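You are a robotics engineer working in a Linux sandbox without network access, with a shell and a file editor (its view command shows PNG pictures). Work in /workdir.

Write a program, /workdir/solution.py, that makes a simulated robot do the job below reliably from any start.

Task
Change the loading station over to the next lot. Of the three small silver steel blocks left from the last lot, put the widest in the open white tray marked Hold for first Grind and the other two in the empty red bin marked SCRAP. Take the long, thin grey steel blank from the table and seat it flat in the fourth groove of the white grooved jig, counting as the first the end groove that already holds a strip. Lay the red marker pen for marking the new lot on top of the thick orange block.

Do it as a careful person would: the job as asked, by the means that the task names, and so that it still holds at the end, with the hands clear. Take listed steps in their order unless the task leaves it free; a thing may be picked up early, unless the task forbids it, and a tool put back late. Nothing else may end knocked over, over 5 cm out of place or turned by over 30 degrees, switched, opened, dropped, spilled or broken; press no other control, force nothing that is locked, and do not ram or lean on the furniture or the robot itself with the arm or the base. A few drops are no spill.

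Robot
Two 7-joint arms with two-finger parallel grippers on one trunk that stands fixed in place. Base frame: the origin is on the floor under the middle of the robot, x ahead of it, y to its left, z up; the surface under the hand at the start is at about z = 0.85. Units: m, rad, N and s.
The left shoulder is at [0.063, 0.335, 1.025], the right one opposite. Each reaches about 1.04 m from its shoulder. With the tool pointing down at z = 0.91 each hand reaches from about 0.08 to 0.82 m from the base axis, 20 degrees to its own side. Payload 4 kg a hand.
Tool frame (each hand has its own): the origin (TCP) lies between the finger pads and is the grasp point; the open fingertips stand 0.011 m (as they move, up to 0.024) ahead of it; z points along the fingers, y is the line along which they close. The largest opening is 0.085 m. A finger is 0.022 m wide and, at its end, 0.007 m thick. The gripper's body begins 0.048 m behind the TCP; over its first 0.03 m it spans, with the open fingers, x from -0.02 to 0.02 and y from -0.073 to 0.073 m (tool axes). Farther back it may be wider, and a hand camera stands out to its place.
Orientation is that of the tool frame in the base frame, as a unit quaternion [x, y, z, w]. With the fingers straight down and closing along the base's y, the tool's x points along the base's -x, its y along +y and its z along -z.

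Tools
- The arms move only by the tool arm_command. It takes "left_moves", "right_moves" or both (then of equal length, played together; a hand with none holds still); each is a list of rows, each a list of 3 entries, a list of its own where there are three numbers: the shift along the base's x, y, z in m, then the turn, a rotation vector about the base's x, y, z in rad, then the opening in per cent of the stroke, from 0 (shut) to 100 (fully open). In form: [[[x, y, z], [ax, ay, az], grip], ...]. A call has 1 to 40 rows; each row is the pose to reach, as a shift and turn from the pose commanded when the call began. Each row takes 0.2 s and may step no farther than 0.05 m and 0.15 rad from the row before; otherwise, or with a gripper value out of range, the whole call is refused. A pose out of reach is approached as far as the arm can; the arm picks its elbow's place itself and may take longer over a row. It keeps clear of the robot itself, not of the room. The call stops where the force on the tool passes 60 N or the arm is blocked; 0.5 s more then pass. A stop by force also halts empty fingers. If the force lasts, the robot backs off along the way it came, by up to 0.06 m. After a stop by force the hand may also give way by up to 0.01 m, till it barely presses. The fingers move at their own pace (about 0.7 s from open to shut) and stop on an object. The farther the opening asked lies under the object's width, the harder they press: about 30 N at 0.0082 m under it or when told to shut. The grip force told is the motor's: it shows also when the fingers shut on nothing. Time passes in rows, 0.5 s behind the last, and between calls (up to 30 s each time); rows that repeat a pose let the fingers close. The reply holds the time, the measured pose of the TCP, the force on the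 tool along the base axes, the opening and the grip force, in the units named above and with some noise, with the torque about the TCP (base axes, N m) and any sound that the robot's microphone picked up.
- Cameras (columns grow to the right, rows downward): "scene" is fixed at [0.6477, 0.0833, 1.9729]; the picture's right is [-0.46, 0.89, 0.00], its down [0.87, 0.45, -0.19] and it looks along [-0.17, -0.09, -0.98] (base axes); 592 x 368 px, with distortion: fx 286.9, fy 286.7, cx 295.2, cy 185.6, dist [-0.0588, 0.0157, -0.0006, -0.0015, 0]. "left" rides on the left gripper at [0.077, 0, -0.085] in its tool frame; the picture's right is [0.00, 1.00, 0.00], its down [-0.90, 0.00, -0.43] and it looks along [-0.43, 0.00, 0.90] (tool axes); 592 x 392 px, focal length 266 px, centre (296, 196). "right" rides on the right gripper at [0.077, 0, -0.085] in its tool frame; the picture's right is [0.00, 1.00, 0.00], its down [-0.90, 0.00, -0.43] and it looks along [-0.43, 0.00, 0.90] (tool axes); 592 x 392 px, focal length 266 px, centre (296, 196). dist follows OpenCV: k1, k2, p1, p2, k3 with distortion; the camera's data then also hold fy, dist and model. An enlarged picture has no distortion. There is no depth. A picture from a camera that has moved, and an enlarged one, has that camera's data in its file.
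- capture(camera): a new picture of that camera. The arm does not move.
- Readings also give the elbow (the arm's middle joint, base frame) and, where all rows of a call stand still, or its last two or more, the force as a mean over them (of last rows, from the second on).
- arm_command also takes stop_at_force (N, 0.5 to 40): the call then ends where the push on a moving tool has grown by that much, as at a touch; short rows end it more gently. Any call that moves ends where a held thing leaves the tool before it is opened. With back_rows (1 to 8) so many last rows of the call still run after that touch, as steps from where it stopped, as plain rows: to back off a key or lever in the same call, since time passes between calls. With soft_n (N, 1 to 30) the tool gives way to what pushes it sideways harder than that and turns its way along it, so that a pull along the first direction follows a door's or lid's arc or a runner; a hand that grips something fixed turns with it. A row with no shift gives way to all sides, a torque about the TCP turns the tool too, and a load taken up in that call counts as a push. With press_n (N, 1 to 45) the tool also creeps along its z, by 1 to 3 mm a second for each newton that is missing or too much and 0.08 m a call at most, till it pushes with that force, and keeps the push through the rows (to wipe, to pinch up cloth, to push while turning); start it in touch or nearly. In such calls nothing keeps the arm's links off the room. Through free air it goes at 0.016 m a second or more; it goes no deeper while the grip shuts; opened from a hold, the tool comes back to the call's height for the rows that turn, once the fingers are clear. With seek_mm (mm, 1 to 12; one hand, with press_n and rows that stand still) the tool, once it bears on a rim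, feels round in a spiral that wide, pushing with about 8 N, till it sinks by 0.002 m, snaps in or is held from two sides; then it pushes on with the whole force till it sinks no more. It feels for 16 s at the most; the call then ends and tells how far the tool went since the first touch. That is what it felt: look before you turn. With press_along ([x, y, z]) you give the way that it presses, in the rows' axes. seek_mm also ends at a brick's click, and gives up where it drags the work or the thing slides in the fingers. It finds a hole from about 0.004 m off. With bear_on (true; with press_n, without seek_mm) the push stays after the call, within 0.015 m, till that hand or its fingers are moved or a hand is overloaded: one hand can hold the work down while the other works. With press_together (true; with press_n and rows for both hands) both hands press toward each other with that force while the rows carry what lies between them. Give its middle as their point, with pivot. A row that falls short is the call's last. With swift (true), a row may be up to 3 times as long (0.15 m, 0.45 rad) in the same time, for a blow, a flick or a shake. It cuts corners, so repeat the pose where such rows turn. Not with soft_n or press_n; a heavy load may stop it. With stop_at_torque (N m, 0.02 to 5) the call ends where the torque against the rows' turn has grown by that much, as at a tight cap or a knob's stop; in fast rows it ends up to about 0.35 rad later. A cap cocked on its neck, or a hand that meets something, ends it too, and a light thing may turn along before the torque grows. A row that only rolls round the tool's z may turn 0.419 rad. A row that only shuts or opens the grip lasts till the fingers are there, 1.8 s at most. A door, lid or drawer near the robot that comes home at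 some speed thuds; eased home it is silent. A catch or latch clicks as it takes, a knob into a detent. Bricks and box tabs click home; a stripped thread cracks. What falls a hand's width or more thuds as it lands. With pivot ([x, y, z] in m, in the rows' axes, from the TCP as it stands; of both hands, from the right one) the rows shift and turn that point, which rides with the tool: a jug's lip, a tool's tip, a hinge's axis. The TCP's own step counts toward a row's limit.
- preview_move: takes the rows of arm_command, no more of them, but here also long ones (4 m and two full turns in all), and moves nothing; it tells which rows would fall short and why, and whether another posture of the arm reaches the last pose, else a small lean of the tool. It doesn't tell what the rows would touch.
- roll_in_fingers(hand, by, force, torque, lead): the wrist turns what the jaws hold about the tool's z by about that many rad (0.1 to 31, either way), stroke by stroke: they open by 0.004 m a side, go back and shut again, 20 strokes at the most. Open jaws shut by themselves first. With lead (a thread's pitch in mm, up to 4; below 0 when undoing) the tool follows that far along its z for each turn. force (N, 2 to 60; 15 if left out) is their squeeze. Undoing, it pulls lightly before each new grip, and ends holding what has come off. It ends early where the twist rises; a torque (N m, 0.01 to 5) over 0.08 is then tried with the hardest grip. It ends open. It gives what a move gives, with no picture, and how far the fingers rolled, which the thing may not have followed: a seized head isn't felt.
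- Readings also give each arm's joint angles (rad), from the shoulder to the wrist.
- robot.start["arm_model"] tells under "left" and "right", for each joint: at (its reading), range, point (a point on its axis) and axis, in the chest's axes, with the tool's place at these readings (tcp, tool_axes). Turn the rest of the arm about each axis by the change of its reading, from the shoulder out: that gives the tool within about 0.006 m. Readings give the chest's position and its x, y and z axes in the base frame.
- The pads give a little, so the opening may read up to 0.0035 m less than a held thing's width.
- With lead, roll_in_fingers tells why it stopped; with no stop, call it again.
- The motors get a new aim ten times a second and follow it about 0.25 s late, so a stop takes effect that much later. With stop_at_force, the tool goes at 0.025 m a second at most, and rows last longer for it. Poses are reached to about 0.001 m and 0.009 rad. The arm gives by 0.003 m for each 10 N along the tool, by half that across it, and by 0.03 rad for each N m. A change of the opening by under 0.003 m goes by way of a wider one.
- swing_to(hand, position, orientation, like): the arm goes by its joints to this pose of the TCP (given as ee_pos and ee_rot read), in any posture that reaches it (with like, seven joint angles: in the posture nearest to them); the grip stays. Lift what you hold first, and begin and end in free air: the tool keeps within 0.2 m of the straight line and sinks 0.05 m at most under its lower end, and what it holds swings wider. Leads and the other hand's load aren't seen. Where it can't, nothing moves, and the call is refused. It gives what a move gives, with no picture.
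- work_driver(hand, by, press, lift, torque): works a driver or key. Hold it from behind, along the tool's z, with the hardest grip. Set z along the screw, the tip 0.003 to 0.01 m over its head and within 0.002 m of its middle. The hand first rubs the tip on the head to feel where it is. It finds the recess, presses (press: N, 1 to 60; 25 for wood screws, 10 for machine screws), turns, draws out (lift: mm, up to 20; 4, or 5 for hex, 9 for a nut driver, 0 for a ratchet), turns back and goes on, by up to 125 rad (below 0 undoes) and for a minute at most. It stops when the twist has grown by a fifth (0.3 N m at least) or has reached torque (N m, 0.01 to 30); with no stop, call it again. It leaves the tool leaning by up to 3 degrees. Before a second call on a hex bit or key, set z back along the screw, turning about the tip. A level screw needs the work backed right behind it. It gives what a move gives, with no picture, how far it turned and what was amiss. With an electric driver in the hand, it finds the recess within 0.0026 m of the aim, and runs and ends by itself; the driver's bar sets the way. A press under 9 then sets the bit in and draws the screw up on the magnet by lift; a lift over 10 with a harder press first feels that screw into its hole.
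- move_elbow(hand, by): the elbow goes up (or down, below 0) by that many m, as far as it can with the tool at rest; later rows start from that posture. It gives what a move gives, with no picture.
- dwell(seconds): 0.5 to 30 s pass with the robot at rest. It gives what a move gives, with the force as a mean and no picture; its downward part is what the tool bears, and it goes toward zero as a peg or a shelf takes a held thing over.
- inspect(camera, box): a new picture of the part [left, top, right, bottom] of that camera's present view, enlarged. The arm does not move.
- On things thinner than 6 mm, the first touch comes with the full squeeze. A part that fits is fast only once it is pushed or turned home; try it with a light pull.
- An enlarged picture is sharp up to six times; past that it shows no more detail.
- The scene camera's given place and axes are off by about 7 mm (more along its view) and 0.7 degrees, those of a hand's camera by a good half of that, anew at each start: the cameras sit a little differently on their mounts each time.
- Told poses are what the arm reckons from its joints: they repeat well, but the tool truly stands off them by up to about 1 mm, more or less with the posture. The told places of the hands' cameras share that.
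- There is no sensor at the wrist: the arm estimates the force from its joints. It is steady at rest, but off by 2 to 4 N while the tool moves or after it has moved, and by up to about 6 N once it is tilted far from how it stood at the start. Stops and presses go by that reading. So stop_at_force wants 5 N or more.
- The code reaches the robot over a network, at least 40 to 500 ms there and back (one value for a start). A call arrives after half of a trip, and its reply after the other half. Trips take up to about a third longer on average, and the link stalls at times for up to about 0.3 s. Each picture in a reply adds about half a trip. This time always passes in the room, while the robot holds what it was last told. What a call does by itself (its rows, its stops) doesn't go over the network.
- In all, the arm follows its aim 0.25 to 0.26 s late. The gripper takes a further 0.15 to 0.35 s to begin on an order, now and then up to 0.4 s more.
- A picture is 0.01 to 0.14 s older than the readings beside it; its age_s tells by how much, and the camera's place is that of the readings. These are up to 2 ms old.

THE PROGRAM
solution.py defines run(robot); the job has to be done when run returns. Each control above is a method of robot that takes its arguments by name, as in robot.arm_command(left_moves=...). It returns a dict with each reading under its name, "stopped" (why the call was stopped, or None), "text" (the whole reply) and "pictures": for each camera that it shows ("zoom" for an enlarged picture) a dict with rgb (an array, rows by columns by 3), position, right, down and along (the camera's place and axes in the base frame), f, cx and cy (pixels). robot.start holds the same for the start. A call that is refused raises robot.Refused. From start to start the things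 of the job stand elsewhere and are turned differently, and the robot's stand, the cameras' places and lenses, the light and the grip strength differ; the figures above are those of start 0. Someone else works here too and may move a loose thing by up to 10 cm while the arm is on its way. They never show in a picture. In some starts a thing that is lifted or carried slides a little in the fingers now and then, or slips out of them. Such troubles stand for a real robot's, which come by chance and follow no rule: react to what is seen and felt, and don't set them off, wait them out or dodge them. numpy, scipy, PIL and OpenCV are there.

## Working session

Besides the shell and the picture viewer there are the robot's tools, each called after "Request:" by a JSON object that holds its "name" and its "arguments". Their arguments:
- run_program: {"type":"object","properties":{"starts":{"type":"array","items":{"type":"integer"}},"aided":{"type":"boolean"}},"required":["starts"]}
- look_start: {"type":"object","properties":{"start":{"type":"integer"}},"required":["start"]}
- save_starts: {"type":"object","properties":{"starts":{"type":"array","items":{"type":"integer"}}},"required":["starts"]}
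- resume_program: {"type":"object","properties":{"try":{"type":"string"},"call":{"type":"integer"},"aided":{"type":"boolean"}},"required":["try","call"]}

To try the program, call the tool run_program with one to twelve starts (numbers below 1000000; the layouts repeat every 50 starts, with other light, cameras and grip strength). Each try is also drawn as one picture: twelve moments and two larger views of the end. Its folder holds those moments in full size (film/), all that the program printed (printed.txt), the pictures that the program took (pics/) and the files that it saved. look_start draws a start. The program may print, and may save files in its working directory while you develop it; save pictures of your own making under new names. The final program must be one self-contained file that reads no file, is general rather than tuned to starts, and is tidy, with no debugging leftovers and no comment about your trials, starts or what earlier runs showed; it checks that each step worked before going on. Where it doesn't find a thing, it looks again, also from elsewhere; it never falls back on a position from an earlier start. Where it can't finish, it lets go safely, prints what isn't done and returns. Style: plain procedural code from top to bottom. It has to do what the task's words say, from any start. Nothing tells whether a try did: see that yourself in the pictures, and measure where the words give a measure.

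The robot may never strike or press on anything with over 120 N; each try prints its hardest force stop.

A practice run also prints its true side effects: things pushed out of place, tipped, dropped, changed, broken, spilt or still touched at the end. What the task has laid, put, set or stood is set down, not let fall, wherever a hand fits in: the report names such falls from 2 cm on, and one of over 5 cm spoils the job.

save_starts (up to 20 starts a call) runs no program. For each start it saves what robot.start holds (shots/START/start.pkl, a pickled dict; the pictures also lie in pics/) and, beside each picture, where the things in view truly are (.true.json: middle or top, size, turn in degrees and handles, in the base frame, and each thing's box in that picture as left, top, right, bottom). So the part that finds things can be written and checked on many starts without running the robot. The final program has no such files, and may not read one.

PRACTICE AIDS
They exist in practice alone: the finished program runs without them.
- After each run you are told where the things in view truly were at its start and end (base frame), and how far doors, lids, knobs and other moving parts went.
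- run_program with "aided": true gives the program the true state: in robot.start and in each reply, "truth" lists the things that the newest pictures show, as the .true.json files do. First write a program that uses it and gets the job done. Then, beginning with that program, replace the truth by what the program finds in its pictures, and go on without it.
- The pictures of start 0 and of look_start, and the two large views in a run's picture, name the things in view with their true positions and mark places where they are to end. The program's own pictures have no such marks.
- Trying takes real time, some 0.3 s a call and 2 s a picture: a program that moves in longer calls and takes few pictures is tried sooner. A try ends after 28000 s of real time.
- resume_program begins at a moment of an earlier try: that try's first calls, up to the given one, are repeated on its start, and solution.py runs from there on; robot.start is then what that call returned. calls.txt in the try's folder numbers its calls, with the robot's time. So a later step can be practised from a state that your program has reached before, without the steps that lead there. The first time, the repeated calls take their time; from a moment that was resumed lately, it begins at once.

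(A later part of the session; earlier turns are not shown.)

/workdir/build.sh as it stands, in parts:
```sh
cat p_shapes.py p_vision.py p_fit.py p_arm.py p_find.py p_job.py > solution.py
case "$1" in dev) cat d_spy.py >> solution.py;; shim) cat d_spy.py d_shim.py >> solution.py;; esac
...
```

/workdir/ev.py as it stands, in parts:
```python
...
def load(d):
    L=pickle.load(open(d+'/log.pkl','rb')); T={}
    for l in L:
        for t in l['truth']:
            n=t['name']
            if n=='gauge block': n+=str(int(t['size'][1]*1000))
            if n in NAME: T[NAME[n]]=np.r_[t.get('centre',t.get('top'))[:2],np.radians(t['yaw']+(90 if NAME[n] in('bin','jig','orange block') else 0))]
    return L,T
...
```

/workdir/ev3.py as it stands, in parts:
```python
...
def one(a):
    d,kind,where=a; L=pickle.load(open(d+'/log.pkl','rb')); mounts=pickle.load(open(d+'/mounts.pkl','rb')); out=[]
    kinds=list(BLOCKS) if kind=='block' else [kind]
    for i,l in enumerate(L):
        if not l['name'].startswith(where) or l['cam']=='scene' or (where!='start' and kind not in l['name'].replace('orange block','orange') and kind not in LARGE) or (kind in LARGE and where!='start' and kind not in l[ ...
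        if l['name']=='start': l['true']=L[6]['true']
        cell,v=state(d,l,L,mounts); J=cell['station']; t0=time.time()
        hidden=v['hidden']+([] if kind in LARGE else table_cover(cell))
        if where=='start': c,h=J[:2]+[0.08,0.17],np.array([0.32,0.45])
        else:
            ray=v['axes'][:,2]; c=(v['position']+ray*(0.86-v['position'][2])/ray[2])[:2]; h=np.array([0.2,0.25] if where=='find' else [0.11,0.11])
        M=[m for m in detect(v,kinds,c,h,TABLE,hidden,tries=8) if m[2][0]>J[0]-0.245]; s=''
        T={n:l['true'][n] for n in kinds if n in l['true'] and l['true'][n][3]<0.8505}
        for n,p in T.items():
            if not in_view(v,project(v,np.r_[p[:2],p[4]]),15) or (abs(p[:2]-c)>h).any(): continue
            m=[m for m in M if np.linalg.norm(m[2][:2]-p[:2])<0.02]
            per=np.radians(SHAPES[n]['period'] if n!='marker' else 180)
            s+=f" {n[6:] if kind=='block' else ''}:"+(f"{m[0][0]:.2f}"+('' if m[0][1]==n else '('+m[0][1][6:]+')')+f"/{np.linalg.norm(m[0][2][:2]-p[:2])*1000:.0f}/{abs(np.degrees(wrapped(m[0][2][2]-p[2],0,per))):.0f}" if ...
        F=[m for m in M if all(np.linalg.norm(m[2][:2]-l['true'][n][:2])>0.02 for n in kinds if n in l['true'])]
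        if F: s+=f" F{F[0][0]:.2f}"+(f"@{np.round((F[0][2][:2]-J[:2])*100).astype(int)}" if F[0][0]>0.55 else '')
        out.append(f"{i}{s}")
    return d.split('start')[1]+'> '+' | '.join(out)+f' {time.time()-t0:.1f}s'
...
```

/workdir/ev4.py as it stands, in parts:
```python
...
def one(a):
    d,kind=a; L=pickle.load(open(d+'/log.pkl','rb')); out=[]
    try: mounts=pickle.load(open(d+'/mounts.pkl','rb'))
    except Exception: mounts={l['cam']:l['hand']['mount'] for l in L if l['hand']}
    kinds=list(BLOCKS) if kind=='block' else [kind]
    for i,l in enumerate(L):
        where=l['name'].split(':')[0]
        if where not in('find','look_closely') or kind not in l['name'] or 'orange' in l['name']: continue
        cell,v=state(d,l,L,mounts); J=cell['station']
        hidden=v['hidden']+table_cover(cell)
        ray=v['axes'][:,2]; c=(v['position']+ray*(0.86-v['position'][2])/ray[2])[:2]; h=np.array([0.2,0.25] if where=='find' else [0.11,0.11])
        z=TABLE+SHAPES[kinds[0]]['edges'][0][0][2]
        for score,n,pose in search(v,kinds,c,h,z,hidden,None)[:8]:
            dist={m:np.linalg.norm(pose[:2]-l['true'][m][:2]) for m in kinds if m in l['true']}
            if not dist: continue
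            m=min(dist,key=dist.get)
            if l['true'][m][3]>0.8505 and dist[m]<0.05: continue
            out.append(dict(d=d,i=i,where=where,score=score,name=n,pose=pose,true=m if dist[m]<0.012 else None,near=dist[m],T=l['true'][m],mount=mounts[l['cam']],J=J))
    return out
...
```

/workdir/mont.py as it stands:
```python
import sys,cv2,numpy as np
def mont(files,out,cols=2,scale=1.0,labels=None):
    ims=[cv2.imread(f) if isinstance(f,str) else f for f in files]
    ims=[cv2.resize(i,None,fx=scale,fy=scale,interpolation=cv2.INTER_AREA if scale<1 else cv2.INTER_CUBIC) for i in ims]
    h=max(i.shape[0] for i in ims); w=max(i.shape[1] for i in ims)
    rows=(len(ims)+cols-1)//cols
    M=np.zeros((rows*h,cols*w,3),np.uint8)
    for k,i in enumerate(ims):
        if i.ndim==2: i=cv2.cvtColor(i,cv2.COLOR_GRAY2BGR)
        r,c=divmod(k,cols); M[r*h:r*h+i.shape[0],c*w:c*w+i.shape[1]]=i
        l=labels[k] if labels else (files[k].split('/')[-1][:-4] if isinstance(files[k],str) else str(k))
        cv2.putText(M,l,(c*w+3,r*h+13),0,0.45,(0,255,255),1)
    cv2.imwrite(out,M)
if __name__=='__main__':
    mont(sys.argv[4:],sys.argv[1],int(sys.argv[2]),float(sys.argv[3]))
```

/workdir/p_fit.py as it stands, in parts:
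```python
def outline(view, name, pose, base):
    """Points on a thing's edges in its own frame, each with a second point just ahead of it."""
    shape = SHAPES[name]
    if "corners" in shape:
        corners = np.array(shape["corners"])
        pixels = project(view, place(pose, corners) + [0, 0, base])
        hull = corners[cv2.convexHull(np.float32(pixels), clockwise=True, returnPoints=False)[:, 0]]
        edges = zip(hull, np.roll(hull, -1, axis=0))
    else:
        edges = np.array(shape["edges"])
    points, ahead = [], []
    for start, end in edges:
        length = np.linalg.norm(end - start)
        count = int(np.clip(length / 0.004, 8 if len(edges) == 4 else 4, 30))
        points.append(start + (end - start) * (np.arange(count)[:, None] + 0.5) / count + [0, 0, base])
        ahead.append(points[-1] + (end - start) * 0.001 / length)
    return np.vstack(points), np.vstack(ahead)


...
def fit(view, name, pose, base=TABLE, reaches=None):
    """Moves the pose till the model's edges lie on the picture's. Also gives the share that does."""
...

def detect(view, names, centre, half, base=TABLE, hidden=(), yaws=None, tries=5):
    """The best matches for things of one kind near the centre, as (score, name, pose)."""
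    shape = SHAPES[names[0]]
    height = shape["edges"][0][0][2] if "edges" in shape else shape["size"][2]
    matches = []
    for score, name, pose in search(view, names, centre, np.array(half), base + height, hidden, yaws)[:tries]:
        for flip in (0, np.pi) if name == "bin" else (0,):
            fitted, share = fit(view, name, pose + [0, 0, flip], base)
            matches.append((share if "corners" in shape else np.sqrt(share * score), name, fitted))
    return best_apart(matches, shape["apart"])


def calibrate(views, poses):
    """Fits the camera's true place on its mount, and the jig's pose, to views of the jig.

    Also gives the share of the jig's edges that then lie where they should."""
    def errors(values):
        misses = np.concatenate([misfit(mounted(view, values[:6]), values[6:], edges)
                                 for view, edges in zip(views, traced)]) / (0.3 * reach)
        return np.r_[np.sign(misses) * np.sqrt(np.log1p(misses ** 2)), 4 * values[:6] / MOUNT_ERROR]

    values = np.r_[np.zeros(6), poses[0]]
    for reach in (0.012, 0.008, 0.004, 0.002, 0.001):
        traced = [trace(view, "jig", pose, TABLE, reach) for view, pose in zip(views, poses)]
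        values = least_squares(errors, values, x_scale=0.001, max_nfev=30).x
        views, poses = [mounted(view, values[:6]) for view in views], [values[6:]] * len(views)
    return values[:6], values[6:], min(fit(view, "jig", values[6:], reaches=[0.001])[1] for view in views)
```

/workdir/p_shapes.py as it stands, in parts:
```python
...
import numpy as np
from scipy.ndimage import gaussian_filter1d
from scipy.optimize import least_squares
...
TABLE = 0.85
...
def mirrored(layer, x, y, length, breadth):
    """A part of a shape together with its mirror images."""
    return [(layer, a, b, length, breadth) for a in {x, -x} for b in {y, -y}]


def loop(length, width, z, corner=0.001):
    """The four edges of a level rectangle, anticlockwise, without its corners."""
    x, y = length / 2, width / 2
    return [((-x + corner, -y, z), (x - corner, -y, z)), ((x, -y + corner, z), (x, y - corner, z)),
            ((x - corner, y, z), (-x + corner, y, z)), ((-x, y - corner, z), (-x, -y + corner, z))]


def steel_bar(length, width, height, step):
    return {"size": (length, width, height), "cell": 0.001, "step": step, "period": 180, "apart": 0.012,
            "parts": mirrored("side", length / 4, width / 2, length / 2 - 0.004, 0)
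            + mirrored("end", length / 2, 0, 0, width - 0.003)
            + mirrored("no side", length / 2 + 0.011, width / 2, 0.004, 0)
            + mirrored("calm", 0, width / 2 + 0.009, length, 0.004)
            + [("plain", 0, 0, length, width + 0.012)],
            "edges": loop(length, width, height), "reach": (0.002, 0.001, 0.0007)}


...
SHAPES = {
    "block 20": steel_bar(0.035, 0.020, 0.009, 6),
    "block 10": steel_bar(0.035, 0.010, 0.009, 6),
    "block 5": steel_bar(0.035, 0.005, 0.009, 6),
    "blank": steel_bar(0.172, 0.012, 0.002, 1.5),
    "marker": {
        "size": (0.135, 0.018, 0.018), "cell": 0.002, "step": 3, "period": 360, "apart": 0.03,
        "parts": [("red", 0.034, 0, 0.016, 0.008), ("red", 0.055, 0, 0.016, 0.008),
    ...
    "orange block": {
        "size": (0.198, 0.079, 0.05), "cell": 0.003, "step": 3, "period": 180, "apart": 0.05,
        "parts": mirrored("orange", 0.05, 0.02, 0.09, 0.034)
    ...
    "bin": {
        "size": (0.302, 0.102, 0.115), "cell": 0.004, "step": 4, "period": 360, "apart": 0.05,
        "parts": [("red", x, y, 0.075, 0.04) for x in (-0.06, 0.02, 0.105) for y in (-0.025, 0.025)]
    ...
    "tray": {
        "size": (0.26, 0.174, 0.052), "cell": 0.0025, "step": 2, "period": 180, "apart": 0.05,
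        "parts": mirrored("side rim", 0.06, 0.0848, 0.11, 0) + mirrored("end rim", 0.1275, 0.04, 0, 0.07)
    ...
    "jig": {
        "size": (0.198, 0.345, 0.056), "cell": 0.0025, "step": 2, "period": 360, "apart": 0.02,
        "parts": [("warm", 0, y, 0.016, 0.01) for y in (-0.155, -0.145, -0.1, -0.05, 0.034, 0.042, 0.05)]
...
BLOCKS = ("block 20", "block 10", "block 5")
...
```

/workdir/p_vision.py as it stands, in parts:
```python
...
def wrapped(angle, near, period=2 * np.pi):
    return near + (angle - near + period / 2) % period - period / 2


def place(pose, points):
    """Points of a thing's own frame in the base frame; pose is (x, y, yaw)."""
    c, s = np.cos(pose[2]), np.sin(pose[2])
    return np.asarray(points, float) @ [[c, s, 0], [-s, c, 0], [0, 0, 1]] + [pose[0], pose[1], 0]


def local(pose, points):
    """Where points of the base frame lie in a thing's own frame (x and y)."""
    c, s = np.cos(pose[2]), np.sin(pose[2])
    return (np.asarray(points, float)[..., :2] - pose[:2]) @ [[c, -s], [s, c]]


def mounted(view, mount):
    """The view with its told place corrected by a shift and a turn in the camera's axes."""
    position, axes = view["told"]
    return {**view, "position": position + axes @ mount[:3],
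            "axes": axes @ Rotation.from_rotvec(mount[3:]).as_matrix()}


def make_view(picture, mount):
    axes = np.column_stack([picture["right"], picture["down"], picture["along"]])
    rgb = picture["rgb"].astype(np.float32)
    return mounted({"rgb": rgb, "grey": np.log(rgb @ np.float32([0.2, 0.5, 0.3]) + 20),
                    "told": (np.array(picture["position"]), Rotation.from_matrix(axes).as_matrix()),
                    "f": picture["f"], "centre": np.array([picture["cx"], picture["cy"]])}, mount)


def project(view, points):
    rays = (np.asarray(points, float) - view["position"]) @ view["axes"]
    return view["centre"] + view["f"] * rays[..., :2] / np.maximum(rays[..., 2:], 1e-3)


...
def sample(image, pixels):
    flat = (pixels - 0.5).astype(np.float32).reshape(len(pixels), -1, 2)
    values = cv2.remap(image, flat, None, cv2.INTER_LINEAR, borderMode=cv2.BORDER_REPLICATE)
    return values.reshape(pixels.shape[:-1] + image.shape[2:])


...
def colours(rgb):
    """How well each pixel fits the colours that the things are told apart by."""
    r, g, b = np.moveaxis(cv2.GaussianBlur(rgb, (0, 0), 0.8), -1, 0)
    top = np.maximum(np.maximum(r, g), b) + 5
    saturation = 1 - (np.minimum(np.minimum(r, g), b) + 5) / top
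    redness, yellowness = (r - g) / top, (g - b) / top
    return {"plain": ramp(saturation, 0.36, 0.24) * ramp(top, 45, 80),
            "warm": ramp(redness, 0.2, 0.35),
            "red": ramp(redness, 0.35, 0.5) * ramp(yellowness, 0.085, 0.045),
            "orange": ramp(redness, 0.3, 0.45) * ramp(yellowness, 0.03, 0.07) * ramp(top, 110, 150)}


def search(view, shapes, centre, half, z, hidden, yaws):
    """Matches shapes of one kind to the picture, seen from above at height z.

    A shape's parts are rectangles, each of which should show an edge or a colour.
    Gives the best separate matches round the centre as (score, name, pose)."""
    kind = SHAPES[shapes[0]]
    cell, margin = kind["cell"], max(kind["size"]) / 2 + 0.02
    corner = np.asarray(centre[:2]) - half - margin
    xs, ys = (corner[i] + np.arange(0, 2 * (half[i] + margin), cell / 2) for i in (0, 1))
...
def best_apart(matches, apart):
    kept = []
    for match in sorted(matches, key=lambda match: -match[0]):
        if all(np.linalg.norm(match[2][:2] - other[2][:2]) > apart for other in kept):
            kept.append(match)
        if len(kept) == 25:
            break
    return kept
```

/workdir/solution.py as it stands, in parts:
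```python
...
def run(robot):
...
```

```bash
cd /workdir && python - <<'EOF'
s=open('p_fit.py').read()
new='''def sharpness(view, pose, z, axis, run, offsets):
    """How sharp an edge runs along one of a thing's axes, over the run, at each of the offsets from that axis."""
    pieces = int((run[1] - run[0]) / 0.012) + 1
    along, across = np.meshgrid(np.linspace(*run, 12 * pieces), offsets, indexing="ij")
    points = np.dstack([along, across][::1 - 2 * axis] + [np.full(along.shape, z)])
    grey = sample(view["grey"], project(view, place(pose, points))).reshape(pieces, 12, -1).mean(1)
    return 4 * abs(gaussian_filter1d(grey, 3, order=1) - gaussian_filter1d(grey, 10, order=1)).mean(0)


def opposite_edges(view, pose, levels, axis, run, gap, reach):
    """Finds the two edges of a bar that lie a gap apart: gives their merit, middle and strengths, and the noise."""
    step = np.linalg.norm([*pose[:2], levels[0]] - view["position"]) / view["f"] / 4
    half, free = round(gap / 2 / step), int(reach / step) + 1
    offsets = step * np.arange(-half - free - 24, half + free + 25)
    top, foot = (sharpness(view, pose, z, axis, run, offsets) for z in levels)
    camera = local(pose, view["position"])[1 - axis]
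    middles = np.arange(half + 24, len(offsets) - half - 24)
    strengths = [maximum_filter1d(np.hypot(top, foot * (side * camera > gap / 2 + 0.02) * 0.7), 3)[middles + side * half]
                 for side in (-1, 1)]
    noise = np.quantile(top, 0.25) + 0.0005
    merit = gaussian_filter1d(np.log(strengths[0] + noise) + np.log(strengths[1] + noise), 1)
    best = merit.argmax()
    return merit[best], offsets[middles[best]], sorted(strength[best] for strength in strengths), noise


def fit_bar(view, names, pose, base, reach=0.008):
    """Fits the likeliest of some steel bars of one length near the pose. Gives (score, name, pose)."""
    length, _, height = SHAPES[names[0]]["size"]
    levels, end = (base + height, base), length / 2
    for turns in (np.arange(-4, 5) * 0.001 / length, np.arange(-2, 3) * 0.0003 / length):
        (_, shift, sides, noise), name, yaw = max(
            ((opposite_edges(view, pose + [0, 0, turn], levels, 0, (0.003 - end, end - 0.003),
                             SHAPES[name]["size"][1], reach), name, pose[2] + turn)
             for turn in turns for name in names), key=lambda option: option[0][0])
        pose = np.r_[place([*pose[:2], yaw], [0, shift, 0])[:2], yaw]
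        half = SHAPES[name]["size"][1] / 2
        _, shift, ends, _ = opposite_edges(view, pose, levels, 1, (0.001 - half, half - 0.001), length, reach)
        pose, reach = np.r_[place(pose, [shift, 0, 0])[:2], yaw], 0.003
    offsets = np.arange(-0.02, 0.02, np.linalg.norm([*pose[:2], base] - view["position"]) / view["f"] / 4)
    beyond = [sharpness(view, pose, levels[0], 0, run, offsets) for run in (
        (end + 0.008, end + 0.016), (-end - 0.016, -end - 0.008))]
    runs_on = max(min(edge[abs(offsets - y) < 0.0015].max() for y in (-half, half)) for edge in beyond)
    doubt = 3 * noise + 0.05 * sides[1]
    return np.sqrt(sides[0] / (sides[0] + doubt + runs_on) * ends[0] / (ends[0] + doubt)), name, pose


def detect('''
s=s.replace('def detect(',new)
open('p_fit.py','w').write(s)
s=open('p_shapes.py').read()
s=s.replace('import gaussian_filter1d','import gaussian_filter1d, maximum_filter1d')
open('p_shapes.py','w').write(s)
EOF
cat > ev5.py <<'EOF'
exec(open('ev3.py').read().split('def one')[0])
kind=sys.argv[1]
R=pickle.load(open(f'cand_{kind}.pkl','rb'))
def one(d):
    L=pickle.load(open(d+'/log.pkl','rb')); out=[]
    for r in R:
        if r['d']!=d: continue
        l=L[r['i']]; v=make_view(l['pic'],r['mount'])
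        q,n,p=fit_bar(v,BLOCKS if kind=='block' else [kind],r['pose'],TABLE)
        names=[m for m in (BLOCKS if kind=='block' else [kind]) if m in l['true']]
        m=min(names,key=lambda m:np.linalg.norm(l['true'][m][:2]-p[:2])); T=l['true'][m]; e=local(T[:3],p)
        near=np.linalg.norm(e)
        out.append({**r,'q':q*r['score']**0.5,'q0':q,'fit':p,'n':n,'true':m if near<0.012 else None,'near':near,'e':e,'yaw':np.degrees(wrapped(p[2]-T[2],0,np.pi)),'up':T[3]>0.8505})
    return out
from multiprocessing import Pool
with Pool(2) as p: R=sum(p.map(one,sorted({r['d'] for r in R})),[])
R=[r for r in R if not(r['up'] and r['near']<0.06)]
q=lambda r:r['q']
for w in('find','look_closely'):
    G={}
    for r in R:
        if r['where']==w and r['true']: G.setdefault((r['d'],r['i'],r['true']),[]).append(r)
    T=sorted([max(g,key=q) for g in G.values()],key=q)
    F=sorted([r for r in R if r['where']==w and r['near']>(0.03 if kind=='block' else 0.1) and r['fit'][0]-r['J'][0]>-0.245],key=q,reverse=True)
    print(w,len(T),'quantiles',np.round(np.quantile([q(r) for r in T],[.1,.25,.5]),2),'misnamed',sum(r['n']!=r['true'] for r in T),'err',np.round(np.quantile([abs(np.r_[r['e']*1000,r['yaw']]) for r in T],[.5,.9,1],axis=0),1).tolist())
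    for X in(T[:6],F[:5]):
        for r in X: print('  ',r['d'][-2:],r['i'],r['n'][-2:],(r['true'] or 'F')[-2:],f"q{q(r):.2f} {r['q0']:.2f} {r['score']:.2f}",np.round((r['fit']-r['J'])[:2]*100),np.round(r['e']*1000) if r['true'] else '')
EOF
time python ev5.py block; time python ev5.py blank
```

```text
find 60 quantiles [0.35 0.43 0.54] misnamed 7 err [[0.4, 0.4, 0.7], [1.5, 4.0, 2.7], [5.9, 8.2, 6.5]]
   t2 19 10 10 q0.12 0.13 0.79 [-20. -14.] [-0.  0.]
   t8 13 10 10 q0.20 0.25 0.64 [-23.  -2.] [1. 3.]
   t1 11  5  5 q0.26 0.30 0.77 [-18.   6.] [-0. -1.]
   13 13  5  5 q0.28 0.34 0.67 [-17.  -2.] [ 0. -1.]
   t0 11  5  5 q0.32 0.36 0.80 [-19.  -3.] [1. 0.]
   17 13  5  5 q0.35 0.38 0.82 [-17.   5.] [-0.  0.]
   t7 7  5 F q0.51 0.62 0.67 [10. 59.] 
   t5 7  5 F q0.50 0.60 0.70 [10. 59.] 
   11 7  5 F q0.49 0.60 0.67 [10. 59.] 
   t3 7  5 F q0.48 0.59 0.66 [10. 59.] 
   t9 7  5 F q0.47 0.58 0.66 [10. 59.] 
look_closely 52 quantiles [0.53 0.7  0.75] misnamed 0 err [[0.4, 0.5, 0.4], [1.2, 1.1, 0.8], [1.8, 1.6, 1.3]]
   t7 14 10 10 q0.15 0.19 0.63 [-19.  -5.] [ 0. -0.]
   13 20 10 10 q0.29 0.32 0.84 [-22.  -4.] [-0.  1.]
   t3 12  5  5 q0.47 0.50 0.88 [-13.  -2.] [-1.  1.]
   t5 14  5  5 q0.50 0.54 0.84 [-20.   4.] [-0.  0.]
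   17 20 10 10 q0.51 0.55 0.86 [-22.  -5.] [-0. -1.]
   14 20 10 10 q0.53 0.55 0.93 [-13. -13.] [ 2. -0.]
   11 20 10 F q0.49 0.62 0.62 [-24. -16.] 
   t1 8 20 F q0.46 0.53 0.75 [-0. 35.] 
   t1 8 20 F q0.39 0.50 0.63 [-0. 35.] 
   14 8  5 F q0.39 0.53 0.54 [-2. 26.] 
   t1 16  5 F q0.39 0.51 0.59 [-22.   4.] 
find 21 quantiles [0.34 0.5  0.57] misnamed 0 err [[0.7, 0.4, 0.4], [1.5, 2.0, 0.7], [1.8, 2.6, 0.8]]
   t4 25 nk nk q0.22 0.28 0.61 [-21.  19.] [1. 0.]
   t9 41 nk nk q0.31 0.36 0.74 [-17.  20.] [-0.  0.]
   t0 19 nk nk q0.34 0.40 0.72 [-20.  13.] [ 1. -2.]
   t9 31 nk nk q0.37 0.45 0.66 [-17.  20.] [-1. -1.]
   t9 43 nk nk q0.44 0.49 0.81 [-17.  20.] [-1.  0.]
   t6 31 nk nk q0.50 0.57 0.78 [-22.  19.] [ 1. -2.]
   t0 19 nk F q0.37 0.50 0.55 [-1. 29.] 
   t4 25 nk F q0.35 0.48 0.54 [-12.  26.] 
   t7 25 nk F q0.34 0.44 0.60 [-15.  27.] 
   t0 19 nk F q0.32 0.41 0.60 [-1. 30.] 
   t9 41 nk F q0.32 0.42 0.58 [-21.  29.] 
look_closely 21 quantiles [0.53 0.57 0.63] misnamed 0 err [[0.5, 0.3, 0.4], [1.5, 1.7, 0.8], [2.6, 2.0, 2.0]]
   t1 20 nk nk q0.50 0.61 0.68 [-22.  11.] [0. 2.]
   t0 20 nk nk q0.53 0.57 0.87 [-20.  13.] [1. 1.]
   t9 36 nk nk q0.53 0.58 0.84 [-17.  20.] [-0. -0.]
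   t7 26 nk nk q0.53 0.56 0.91 [-14.  39.] [-0.  0.]
   t9 32 nk nk q0.57 0.63 0.84 [-17.  20.] [-0.  0.]
   t9 34 nk nk q0.57 0.62 0.85 [-17.  20.] [-1.  0.]
real	0m14.831s
user	0m27.541s
sys	0m0.187s

real	0m12.039s
user	0m15.083s
sys	0m2.001s
```

```bash
cd /workdir && python - <<'EOF'
import pickle,glob,cv2
from mont import mont
ims=[];labs=[]
for r,i in (('018_start13',20),('018_start11',20),('015_start1',8),('015_start1',20),('018_start7',14),('018_start2',19)):
    ims.append(pickle.load(open(f'runs/{r}/log.pkl','rb'))[i]['pic']['rgb'][...,::-1].copy()); labs.append(f'{r} {i}')
mont(ims,'pics/a.png',3,0.8,labs)
EOF
```

```text
(no output)
```

View /workdir/pics/a.png

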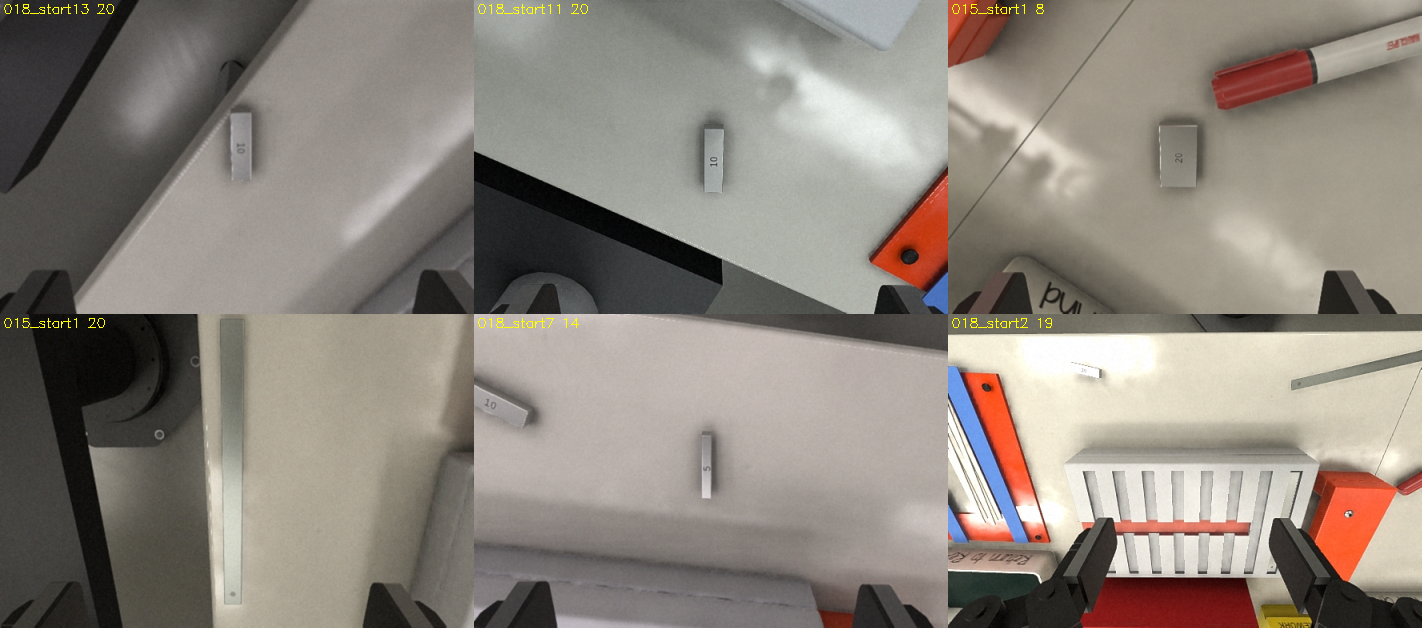

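```bash
cd /workdir && python - <<'EOF'
s=open('p_fit.py').read()
s=s.replace('''    return 4 * abs(gaussian_filter1d(grey, 3, order=1) - gaussian_filter1d(grey, 10, order=1)).mean(0)
''','''    slopes = 4 * abs(gaussian_filter1d(grey, 3, order=1) - gaussian_filter1d(grey, 10, order=1))
    return np.exp(np.log(slopes + 0.01).mean(0)) - 0.01
''')
s=s.replace('''    doubt = 3 * noise + 0.05 * sides[1]
    return np.sqrt(sides[0] / (sides[0] + doubt + runs_on) * ends[0] / (ends[0] + doubt)), name, pose
''','''    doubt = 3 * noise + 0.03 * sides[1]
    middle = place(pose, np.linspace([0.003 - end, 0, levels[0]], [end - 0.003, 0, levels[0]], 30))
    grey = colour_along(view, "plain", middle).mean()
    return grey * np.sqrt(sides[0] / (sides[0] + doubt + runs_on) * ends[0] / (ends[0] + doubt)), name, pose
''')
open('p_fit.py','w').write(s)
s=open('p_vision.py').read()
s=s.replace('''def search(''','''def colour_along(view, layer, points):
    return colours(sample(view["rgb"], project(view, points)))[layer]


def search(''').replace('''np.moveaxis(cv2.GaussianBlur(rgb, (0, 0), 0.8), -1, 0)''','''np.moveaxis(rgb, -1, 0)''')
s=s.replace('''    rgb = picture["rgb"].astype(np.float32)
    return mounted({"rgb": rgb, "grey": np.log(rgb @ np.float32([0.2, 0.5, 0.3]) + 20),''','''    rgb = picture["rgb"].astype(np.float32)
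    return mounted({"rgb": cv2.GaussianBlur(rgb, (0, 0), 0.8), "grey": np.log(rgb @ np.float32([0.2, 0.5, 0.3]) + 20),''')
open('p_vision.py','w').write(s)
s=open('p_shapes.py').read()
s=s.replace('''[("plain", 0, 0, length, width + 0.012)]''','''mirrored("plain", length / 4, 0, length / 2, width - 0.003)''')
open('p_shapes.py','w').write(s)
EOF
python ev4.py block,blank 'runs/01[58]*'; python ev5.py block; python ev5.py blank
```

```text
block 717
blank 348
find 60 quantiles [0.39 0.46 0.58] misnamed 6 err [[0.4, 0.4, 0.6], [1.5, 3.3, 1.8], [5.9, 8.2, 6.5]]
   t2 19 10 10 q0.13 0.15 0.81 [-20. -14.] [-0.  0.]
   t8 13 10 10 q0.28 0.34 0.66 [-23.  -2.] [1. 3.]
   t1 11  5  5 q0.28 0.32 0.79 [-18.   6.] [-0. -1.]
   13 13  5  5 q0.29 0.34 0.69 [-17.  -2.] [ 0. -1.]
   t0 11  5  5 q0.36 0.39 0.81 [-19.  -3.] [1. 0.]
   17 13  5  5 q0.37 0.41 0.84 [-17.   5.] [-0.  0.]
   t7 7  5 F q0.47 0.61 0.59 [14. 26.] 
   t9 19  5 F q0.46 0.56 0.68 [-23.  17.] 
   14 7  5 F q0.43 0.54 0.64 [13. 26.] 
   t7 19  5 F q0.43 0.54 0.63 [-23. -13.] 
   10 13  5 F q0.42 0.54 0.60 [-23. -27.] 
look_closely 52 quantiles [0.57 0.74 0.78] misnamed 0 err [[0.4, 0.5, 0.3], [1.2, 1.1, 0.8], [1.8, 1.6, 1.3]]
   t7 14 10 10 q0.15 0.19 0.65 [-19.  -5.] [ 0. -0.]
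   13 20 10 10 q0.32 0.35 0.85 [-22.  -4.] [-0.  1.]
   t5 14  5  5 q0.50 0.55 0.86 [-20.   4.] [-0.  0.]
   t3 12  5  5 q0.51 0.55 0.86 [-13.  -2.] [-0.  1.]
   17 20 10 10 q0.54 0.58 0.88 [-22.  -5.] [-0. -1.]
   14 20 10 10 q0.57 0.59 0.93 [-13. -13.] [ 2. -0.]
   14 8  5 F q0.40 0.53 0.56 [-2. 26.] 
   t1 16  5 F q0.40 0.51 0.63 [-22.   4.] 
   11 20  5 F q0.40 0.52 0.58 [-23. -25.] 
   t2 20  5 F q0.39 0.50 0.61 [-23. -15.] 
   t8 14  5 F q0.38 0.47 0.65 [-24.   5.] 
find 21 quantiles [0.37 0.52 0.58] misnamed 0 err [[0.7, 0.5, 0.4], [1.5, 2.0, 0.7], [1.8, 2.6, 0.9]]
   t4 25 nk nk q0.23 0.29 0.64 [-21.  19.] [ 1. -0.]
   t9 41 nk nk q0.34 0.39 0.76 [-17.  20.] [-0.  0.]
   t9 31 nk nk q0.37 0.45 0.69 [-17.  19.] [-1. -1.]
   t0 19 nk nk q0.38 0.44 0.74 [-20.  13.] [ 1. -2.]
   t9 43 nk nk q0.45 0.50 0.82 [-17.  20.] [-1.  0.]
   17 25 nk nk q0.52 0.58 0.81 [-11.  39.] [-1. -0.]
   t4 25 nk F q0.33 0.44 0.56 [-12.  26.] 
   t9 41 nk F q0.31 0.41 0.60 [-24.  34.] 
   14 25 nk F q0.30 0.39 0.60 [-7. 31.] 
   t7 25 nk F q0.30 0.38 0.61 [-15.  27.] 
   t9 45 nk F q0.25 0.33 0.59 [-24.  34.] 
look_closely 21 quantiles [0.53 0.56 0.62] misnamed 0 err [[0.5, 0.4, 0.5], [1.5, 1.7, 0.8], [2.6, 2.0, 2.0]]
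   t1 20 nk nk q0.48 0.57 0.70 [-22.  11.] [0. 1.]
   t9 36 nk nk q0.52 0.57 0.85 [-17.  20.] [-0. -0.]
   t9 32 nk nk q0.53 0.58 0.85 [-17.  20.] [-0.  0.]
   t9 34 nk nk q0.55 0.59 0.86 [-17.  20.] [-1.  0.]
   t9 46 nk nk q0.55 0.59 0.87 [-17.  20.] [-1. -0.]
   t7 26 nk nk q0.56 0.59 0.92 [-14.  39.] [-0.  0.]
```

```bash
cd /workdir && python - <<'EOF'
s=open('p_fit.py').read()
s=s.replace('''    for turns in (np.arange(-4, 5) * 0.001 / length, np.arange(-2, 3) * 0.0003 / length):
''','''    for turns in np.outer([0.002, 0.0005], np.arange(-4, 5)) / length:
''')
a=s.index('def detect('); b=s.index('def calibrate')
s=s[:a]+'''def detect(view, names, centre, half, base=TABLE, hidden=(), yaws=None):
    """The best matches for things of one kind near the centre, as (score, name, pose)."""
    shape = SHAPES[names[0]]
    matches = []
    for score, name, pose in search(view, names, centre, np.array(half), base + shape["level"], hidden, yaws):
        if name in STEEL:
            sharp, name, pose = fit_bar(view, names, pose, base)
            matches.append((sharp * np.sqrt(score), name, pose))
            continue
        for flip in (0, np.pi) if name == "bin" else (0,):
            fitted, share = fit(view, name, pose + [0, 0, flip], base)
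            matches.append((share if "corners" in shape else np.sqrt(share * score), name, fitted))
    return best_apart(matches, shape["apart"])


'''+s[b:]
open('p_fit.py','w').write(s)
s=open('p_vision.py').read()
s=s.replace('len(kept) == 25','len(kept) == 8')
open('p_vision.py','w').write(s)
s=open('p_shapes.py').read()
s=s.replace('''            "edges": loop(length, width, height), "reach": (0.002, 0.001, 0.0007)}''','''            "level": height}''')
s=s.replace('''"size": (0.135, 0.018, 0.018),''','''"size": (0.135, 0.018, 0.018), "level": 0.009,''').replace('''"size": (0.198, 0.079, 0.05),''','''"size": (0.198, 0.079, 0.05), "level": 0.05,''').replace('''"size": (0.302, 0.102, 0.115),''','''"size": (0.302, 0.102, 0.115), "level": 0.115,''').replace('''"size": (0.26, 0.174, 0.052),''','''"size": (0.26, 0.174, 0.052), "level": 0.052,''').replace('''"size": (0.198, 0.345, 0.056),''','''"size": (0.198, 0.345, 0.056), "level": 0.056,''')
s+='STEEL = BLOCKS + ("blank",)\n'
open('p_shapes.py','w').write(s)
s=open('ev3.py').read()
s=s.replace(',tries=8','').replace('''kind not in l['name'].replace('orange block','orange') and''','''kind not in l['name'] and''')
open('ev3.py','w').write(s)
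s=open('ev4.py').read()
s=s.replace("SHAPES[kinds[0]]['edges'][0][0][2]","SHAPES[kinds[0]]['level']")
open('ev4.py','w').write(s)
EOF
python ev5.py blank | grep quant; python ev3.py marker start,find,look_closely | cut -c1-110;  python ev3.py "orange block,bin,tray" start,look_closely | cut -c1-120
```

```text
find 21 quantiles [0.37 0.5  0.56] misnamed 0 err [[0.7, 0.5, 0.3], [1.3, 2.0, 0.8], [1.8, 2.6, 1.0]]
look_closely 21 quantiles [0.55 0.57 0.64] misnamed 0 err [[0.5, 0.5, 0.2], [1.5, 1.7, 0.7], [2.6, 2.0, 0.8]]
== marker start
0> 1 :0.83/7/1 F0.36 | 2 :0.76/2/0 F0.39 2.4s
1> 1 :0.75/5/1 F0.56@[ 8 31] | 2 :0.87/2/0 F0.47 2.3s
3> 1 :0.87/10/1 F0.37 | 2 :0.86/1/0 F0.50 2.2s
10> 1 :0.70/2/4 F0.40 | 2 :0.77/1/0 F0.52 2.2s
11> 1 :0.77/1/3 F0.50 | 2 :0.79/1/0 F0.58@[-18  31] 1.9s
13> 1 :0.72/4/0 F0.50 | 2 :0.78/2/1 F0.49 2.2s
14> 1 :---- F0.65@[-5 32] | 2 :0.85/1/1 F0.41 2.4s
17> 1 :0.76/2/2 F0.47 | 2 :0.72/3/1 F0.54 2.2s
2> 1 :0.82/3/3 F0.50 | 2 :0.92/2/0 F0.54 2.4s
4> 1 :0.85/7/0 F0.45 | 2 :0.98/2/0 F0.50 2.5s
5> 1 :0.86/1/1 F0.44 | 2 :0.85/1/1 F0.48 2.3s
6> 1 :0.80/5/3 F0.44 | 2 :0.81/2/0 F0.52 2.3s
7> 1 :0.94/1/0 F0.51 | 2 :0.80/0/0 F0.50 1.9s
8> 1 :---- F0.39 | 2 :0.89/1/0 F0.46 1.6s
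9> 1 :0.80/6/1 F0.44 | 2 :0.82/1/0 F0.54 2.2s
== marker find
0> 26 :0.87/1/0 F0.38 | 30 :---- | 32 :---- | 34 :---- | 36 :---- | 38 :---- | 40 :---- 1.0s
1> 24 :0.83/4/0 F0.42 0.9s
3> 24 :0.97/2/1 F0.49 0.9s
10> 32 :0.85/5/1 F0.45 0.9s
11> 32 :0.89/2/0 F0.51 1.0s
13> 32 :0.79/3/1 F0.50 1.0s
14> 32 :0.93/1/1 F0.49 0.9s
17> 32 :0.77/3/1 F0.47 1.0s
2> 32 :0.91/3/0 F0.54 | 35 :0.88/2/0 F0.46 0.9s
4> 32 :0.94/3/0 F0.48 0.8s
== orange block startmultiprocessing.pool.RemoteTraceback: 
"""
Traceback (most recent call last):
  File "/workdir/ev3.py", line 34, in one
    return d.split('start')[1]+'> '+' | '.join(out)+f' {time.time()-t0:.1f}s'
                                                                    ^^
UnboundLocalError: cannot access local variable 't0' where it is not associated with a value
"""

The above exception was the direct cause of the following exception:

Traceback (most recent call last):
  File "/workdir/ev3.py", line 41, in <module>
    for r in p.imap(one,[(d,k,w) for d in sorted(glob.glob(sys.argv[3] if len(sys.argv)>3 else 'runs/01[58]*'))]): print(r[:260])
             ~~~~~~^^^^^^^^^^^^^^^^^^^^^^^^^^^^^^^^^^^^^^^^^^^^^^^^^^^^^^^^^^^^^^^^^^^^^^^^^^^^^^^^^^^^^^^^^^^^^^
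UnboundLocalError: cannot access local variable 't0' where it is not associated with a value
multiprocessing.pool.RemoteTraceback: 
"""
Traceback (most recent call last):
  File "/workdir/ev3.py", line 24, in one
    M=[m for m in detect(v,kinds,c,h,TABLE,hidden) if m[2][0]>J[0]-0.245]; s=''
                  ~~~~~~^^^^^^^^^^^^^^^^^^^^^^^^^^
  File "<string>", line 126, in detect
  File "<string>", line 58, in fit
  File "<string>", line 26, in trace
  File "<string>", line 16, in outline
TypeError: object of type 'zip' has no len()
"""

The above exception was the direct cause of the following exception:

Traceback (most recent call last):
  File "/workdir/ev3.py", line 41, in <module>
    for r in p.imap(one,[(d,k,w) for d in sorted(glob.glob(sys.argv[3] if len(sys.argv)>3 else 'runs/01[58]*'))]): print(r[:260])
             ~~~~~~^^^^^^^^^^^^^^^^^^^^^^^^^^^^^^^^^^^^^^^^^^^^^^^^^^^^^^^^^^^^^^^^^^^^^^^^^^^^^^^^^^^^^^^^^^^^^^
TypeError: object of type 'zip' has no len()
```

```bash
cd /workdir && sed -i 's/8 if len(edges) == 4 else 4/4/' p_fit.py && sed -i 's/    d,kind,where=a; L=/    t0=0; d,kind,where=a; L=/' ev3.py && python ev3.py marker look_closely | cut -c1-90 | tr '\n' ' ';  python ev3.py "orange block,bin,tray" start,look_closely | cut -c1-110
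```

```text
== marker look_closely 0> 27 :0.90/0/1 F0.45 | 31 :---- | 33 :---- | 35 :---- | 37 :---- | 39 :---- | 41 :---- 0. 1> 25 :0.89/1/0 F0.45 0.5s 3> 25 :0.98/2/1 F0.44 0.4s 10> 33 :0.94/2/0 F0.41 0.4s 11> 33 :0.92/2/0 F0.45 0.3s 13> 33 :0.94/2/1 F0.35 0.4s 14> 33 :0.94/1/1 F0.42 0.4s 17> 33 :0.92/2/0 F0.39 0.3s 2> 33 :0.91/2/0 F0.41 | 36 :0.95/2/0 F0.49 0.6s 4> 33 :0.92/2/1 F0.38 0.6s 5>  1798059937.1s 6> 39 :0.95/2/0 F0.45 0.5s 7> 33 :0.94/1/0 F0.38 0.3s 8> 33 :0.97/0/0 F0.40 0.4s 9> 48 :0.97/4/1 F0.44 0.6s == orange block start
0> 1 :0.34/5/3 F0.20 | 2 :0.74/6/1 F0.33 0.6s
1> 1 :0.25/5/6 F0.29 | 2 :0.61/4/2 F0.20 0.7s
3> 1 :0.66/2/0 F0.20 | 2 :0.73/3/1 F0.25 0.5s
10> 1 :0.66/1/0 F0.22 | 2 :0.67/2/1 F0.32 0.5s
11> 1 :0.28/5/5 F0.18 | 2 :0.65/7/1 F0.33 0.5s
13> 1 :0.57/2/0 F0.17 | 2 :0.64/5/1 F0.28 0.5s
14> 1 :0.48/3/0 F0.25 | 2 :0.52/5/2 F0.32 0.5s
17> 1 :0.72/2/0 F0.16 | 2 :0.57/2/2 F0.25 0.5s
2> 1 :0.75/2/0 F0.25 | 2 :0.80/2/1 F0.13 0.5s
4> 1 :0.67/3/0 F0.39 | 2 :0.70/2/0 F0.34 0.6s
5> 1 :0.22/7/6 F0.18 | 2 :0.54/5/2 F0.28 0.6s
6> 1 :0.63/2/0 F0.25 | 2 :0.86/2/0 F0.14 0.5s
7> 1 :0.64/1/0 F0.25 | 2 :0.61/5/2 F0.34 0.5s
8> 1 :0.55/2/0 F0.25 | 2 :0.48/5/0 F0.15 0.5s
9> 1 :0.54/2/1 F0.38 | 2 :0.70/0/0 F0.16 0.6s
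== orange block look_closely
0> 28 | 29 :---- F0.15 0.1s
1> 26 :0.40/6/0 F0.28 | 27 :0.76/2/0 0.2s
3> 26 :---- F0.41 | 27 :0.76/1/0 0.2s
10> 35 :---- | 36 :0.55/2/1 F0.50 | 38 :0.66/2/1 F0.07 0.3s
11> 35 :0.46/1/0 F0.34 | 37 :0.72/1/0 F0.29 0.2s
13> 35 :0.39/5/0 F0.38 | 37 :0.76/1/0 0.2s
14> 35 :0.38/5/1 F0.40 | 37 :0.76/1/0 F0.20 0.2s
17> 35 :0.69/1/0 | 37 :0.98/1/0 F0.42 0.2s
2> 38 :0.68/1/0 F0.61@[-2 20] | 40 :1.00/1/0 F0.34 0.2s
4> 35 :0.68/1/0 F0.64@[ 0 22] | 37 :1.00/1/0 F0.37 0.1s
5>  1798059949.5s
6> 41 :0.69/2/0 F0.64@[-1 25] | 43 :1.00/2/0 0.2s
7> 35 :0.38/6/0 F0.40 | 37 :0.76/1/0 0.2s
8> 35 :0.45/1/0 | 37 :0.76/1/0 F0.18 0.2s
9> 50 :0.70/2/0 F0.64@[ 0 23] | 52 :0.94/2/0 F0.38 0.1s
== bin start
0> 1 :0.52/4/2 F0.20 | 2 :---- F0.21 0.4s
1> 1 :---- F0.36 | 2 :---- F0.15 0.3s
3> 1 :0.59/2/1 F0.31 | 2 :0.43/4/1 F0.31 0.8s
10> 1 :0.71/4/1 F0.34 | 2 :---- F0.28 0.6s
11> 1 :0.56/1/0 F0.21 | 2 :---- F0.27 0.6s
13> 1 :---- F0.33 | 2 :---- F0.26 0.7s
14> 1 :0.77/5/1 F0.23 | 2 :---- F0.27 0.8s
17> 1 :0.41/6/2 F0.26 | 2 :0.28/20/176 F0.30 0.8s
2> 1 :0.39/3/1 F0.24 | 2 :---- F0.22 0.5s
4> 1 :0.36/11/7 F0.23 | 2 :---- F0.25 0.8s
5> 1 :0.41/1/1 F0.22 | 2 :---- F0.18 0.5s
6> 1 :0.53/3/0 F0.23 | 2 :0.19/17/45 F0.26 0.6s
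7> 1 :0.52/3/0 F0.33 | 2 :---- F0.23 0.6s
8> 1 :0.35/9/5 F0.30 | 2 F0.19 0.5s
9> 1 :0.40/3/2 F0.30 | 2 :---- F0.17 0.4s
== bin look_closely
0> 13 :0.67/2/0 F0.54 | 14 :0.34/8/3 F0.56@[19 -2] | 17 :0.34/9/4 F0.52 | 18 :0.33/9/4 F0.52 0.4s
1> 13 :0.41/9/3 F0.60@[19 -2] | 14 :0.40/10/3 F0.54 | 17 :0.40/9/3 F0.61@[19 -2] | 18 :0.38/10/3 F0.59@[19 -2]
3> 13 :0.48/15/0 F0.25 | 14 :0.43/14/0 F0.22 | 17 :0.42/9/0 F0.17 | 18 :0.42/15/0 F0.26 0.4s
10> 16 :0.31/12/1 F0.46 | 18 :0.44/3/1 F0.41 | 22 :0.41/3/1 F0.45 | 24 :0.36/5/2 F0.45 0.4s
11> 16 :0.53/10/1 F0.50 | 18 :0.52/9/0 F0.46 | 22 :0.51/9/1 F0.50 | 24 :0.51/9/1 F0.50 0.4s
13> 16 :0.49/9/1 F0.47 | 18 :0.52/10/0 F0.47 | 22 :0.50/8/1 F0.46 | 24 :0.52/10/0 F0.47 0.3s
14> 16 :0.48/17/0 F0.28 | 18 :0.48/17/0 F0.22 | 22 :0.50/16/0 F0.27 | 24 :0.48/16/1 F0.27 0.4s
17> 16 :0.48/14/1 F0.32 | 18 :0.46/13/1 | 22 :0.49/13/1 F0.31 | 24 :---- F0.50 0.3s
2> 16 :0.69/1/0 F0.55@[19 -2] | 18 :0.72/1/0 F0.55@[19 -2] | 22 :0.54/4/2 F0.53 | 24 :0.42/7/3 F0.49 0.5s
4> 16 :0.53/11/1 F0.16 | 18 :0.59/0/0 F0.05 | 22 :0.53/10/1 F0.24 | 24 :0.51/10/1 F0.20 0.3s
5> 16 :0.49/17/0 F0.20 | 18 :0.49/17/0 F0.28 | 22 :0.51/10/1 F0.16 | 23 :0.48/17/0 F0.23 0.4s
6> 22 :---- F0.55 | 24 :---- F0.53 | 28 :---- F0.52 | 30 :---- F0.53 0.3s
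7> 16 :0.51/9/0 F0.15 | 18 :0.52/8/0 F0.23 | 22 :0.53/9/0 | 24 :0.52/8/0 F0.19 0.4s
8> 16 :0.49/13/0 F0.11 | 18 :0.48/11/1 F0.21 | 22 :0.49/11/0 F0.23 | 24 :0.48/12/1 F0.32 0.3s
9> 22 :0.48/14/0 F0.35 | 24 :---- F0.47 | 28 :0.50/14/0 F0.13 | 30 :0.47/14/1 F0.31 0.3s
== tray start
0> 1 :---- F0.42 | 2 :0.59/5/0 F0.46 1.6s
1> 1 :---- F0.46 | 2 :0.60/1/0 F0.45 1.3s
3> 1 :---- F0.48 | 2 :0.77/1/0 F0.69@[29 37] 1.7s
10> 1 :---- F0.47 | 2 :0.60/1/0 F0.50 1.3s
11> 1 :---- F0.49 | 2 :0.72/1/1 F0.50 1.2s
13> 1 :---- F0.45 | 2 :0.92/1/0 F0.54 1.4s
14> 1 :---- F0.42 | 2 :0.71/2/0 F0.48 1.5s
17> 1 :---- F0.46 | 2 :0.64/2/0 F0.51 1.3s
2> 1 :---- F0.49 | 2 :0.87/1/0 F0.55 1.3s
4> 1 :---- F0.49 | 2 :0.63/4/0 F0.50 1.6s
5> 1 :---- F0.45 | 2 :0.74/2/0 F0.45 1.4s
6> 1 :---- F0.49 | 2 :0.68/2/0 F0.49 1.3s
7> 1 :---- F0.46 | 2 :0.87/2/0 F0.49 1.2s
8> 1 :---- F0.55@[0 1] | 2 :0.84/2/0 F0.52 1.2s
9> 1 :---- F0.43 | 2 :0.75/1/0 F0.49 1.3s
== tray look_closely
0> 9 :0.53/18/1 F0.38 | 10 :---- F0.63@[26 42] 0.4s
1> 9 :0.88/2/0 F0.41 | 10 :0.92/1/0 F0.36 0.4s
3> 9 :0.85/1/0 F0.49 | 10 :0.90/0/0 F0.45 0.4s
10> 10 :0.67/2/0 F0.36 | 12 :0.90/1/0 F0.40 0.4s
11> 10 :0.86/1/0 F0.39 | 12 :0.91/1/0 F0.48 0.4s
13> 10 :0.63/12/0 F0.44 | 12 :---- F0.67@[27 43] 0.4s
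14> 10 :0.85/0/0 F0.39 | 12 :0.91/1/0 F0.47 0.4s
17> 10 :0.60/16/0 F0.46 | 12 :---- F0.65@[28 43] 0.4s
2> 10 :0.87/1/0 F0.37 | 12 :0.81/1/0 F0.33 0.4s
4> 10 :0.85/1/0 F0.36 | 12 :0.88/1/0 F0.40 0.4s
5> 10 :0.67/0/0 F0.39 | 12 :0.69/0/0 F0.39 0.4s
6> 10 :0.84/2/0 F0.46 | 11 :0.84/2/0 F0.46 | 12 :0.82/2/0 F0.44 | 13 :0.84/2/0 F0.46 | 14 :0.83/2/0 F0.46 | 15
7> 10 :0.89/2/0 F0.41 | 12 :0.96/2/0 F0.47 0.4s
8> 10 :0.83/1/0 F0.36 | 12 :0.91/1/0 F0.41 0.4s
9> 10 :0.87/2/0 F0.42 | 11 :0.88/2/0 F0.42 | 12 :0.87/1/0 F0.39 | 13 :0.87/1/0 F0.43 | 14 :0.85/1/0 F0.41 | 15
```

```bash
cd /workdir && cat > ov.py <<'EOF'
# ov.py name layer run:idx ... -> picture with the model at truth, and the layer
import sys; exec(open('ev3.py').read().split('def one')[0]); from mont import mont
ims=[];labs=[];n=sys.argv[1]
for a in sys.argv[3:]:
    r,i=a.split(':'); d=glob.glob('runs/'+r)[0]; L=pickle.load(open(d+'/log.pkl','rb')); l=L[int(i)]
    try: m=pickle.load(open(d+'/mounts.pkl','rb'))[l['cam']]
    except Exception: m=[k['hand']['mount'] for k in L if k['hand'] and k['cam']==l['cam']][-1]
    v=make_view(l['pic'],m); p=(l if l['hand'] else L[6])['true'][n]; im=l['pic']['rgb'][...,::-1].copy()
    for u in project(v,place(p[:3],outline(v,n,p[:3],TABLE)[0])): cv2.circle(im,(int(u[0]),int(u[1])),1,(0,255,0),-1)
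    ims.append(im);labs.append(a)
    if sys.argv[2]!='-': ims.append(np.uint8(colours(v['rgb'])[sys.argv[2]]*255)); labs.append('')
mont(ims,'pics/a.png',4,0.6,labs)
EOF
python ov.py bin red 018_start14:16 018_start6:22 018_start10:18 018_start2:18 018_start13:1 015_start1:1 018_start8:1 018_start8:3
```

```text
(no output)
```

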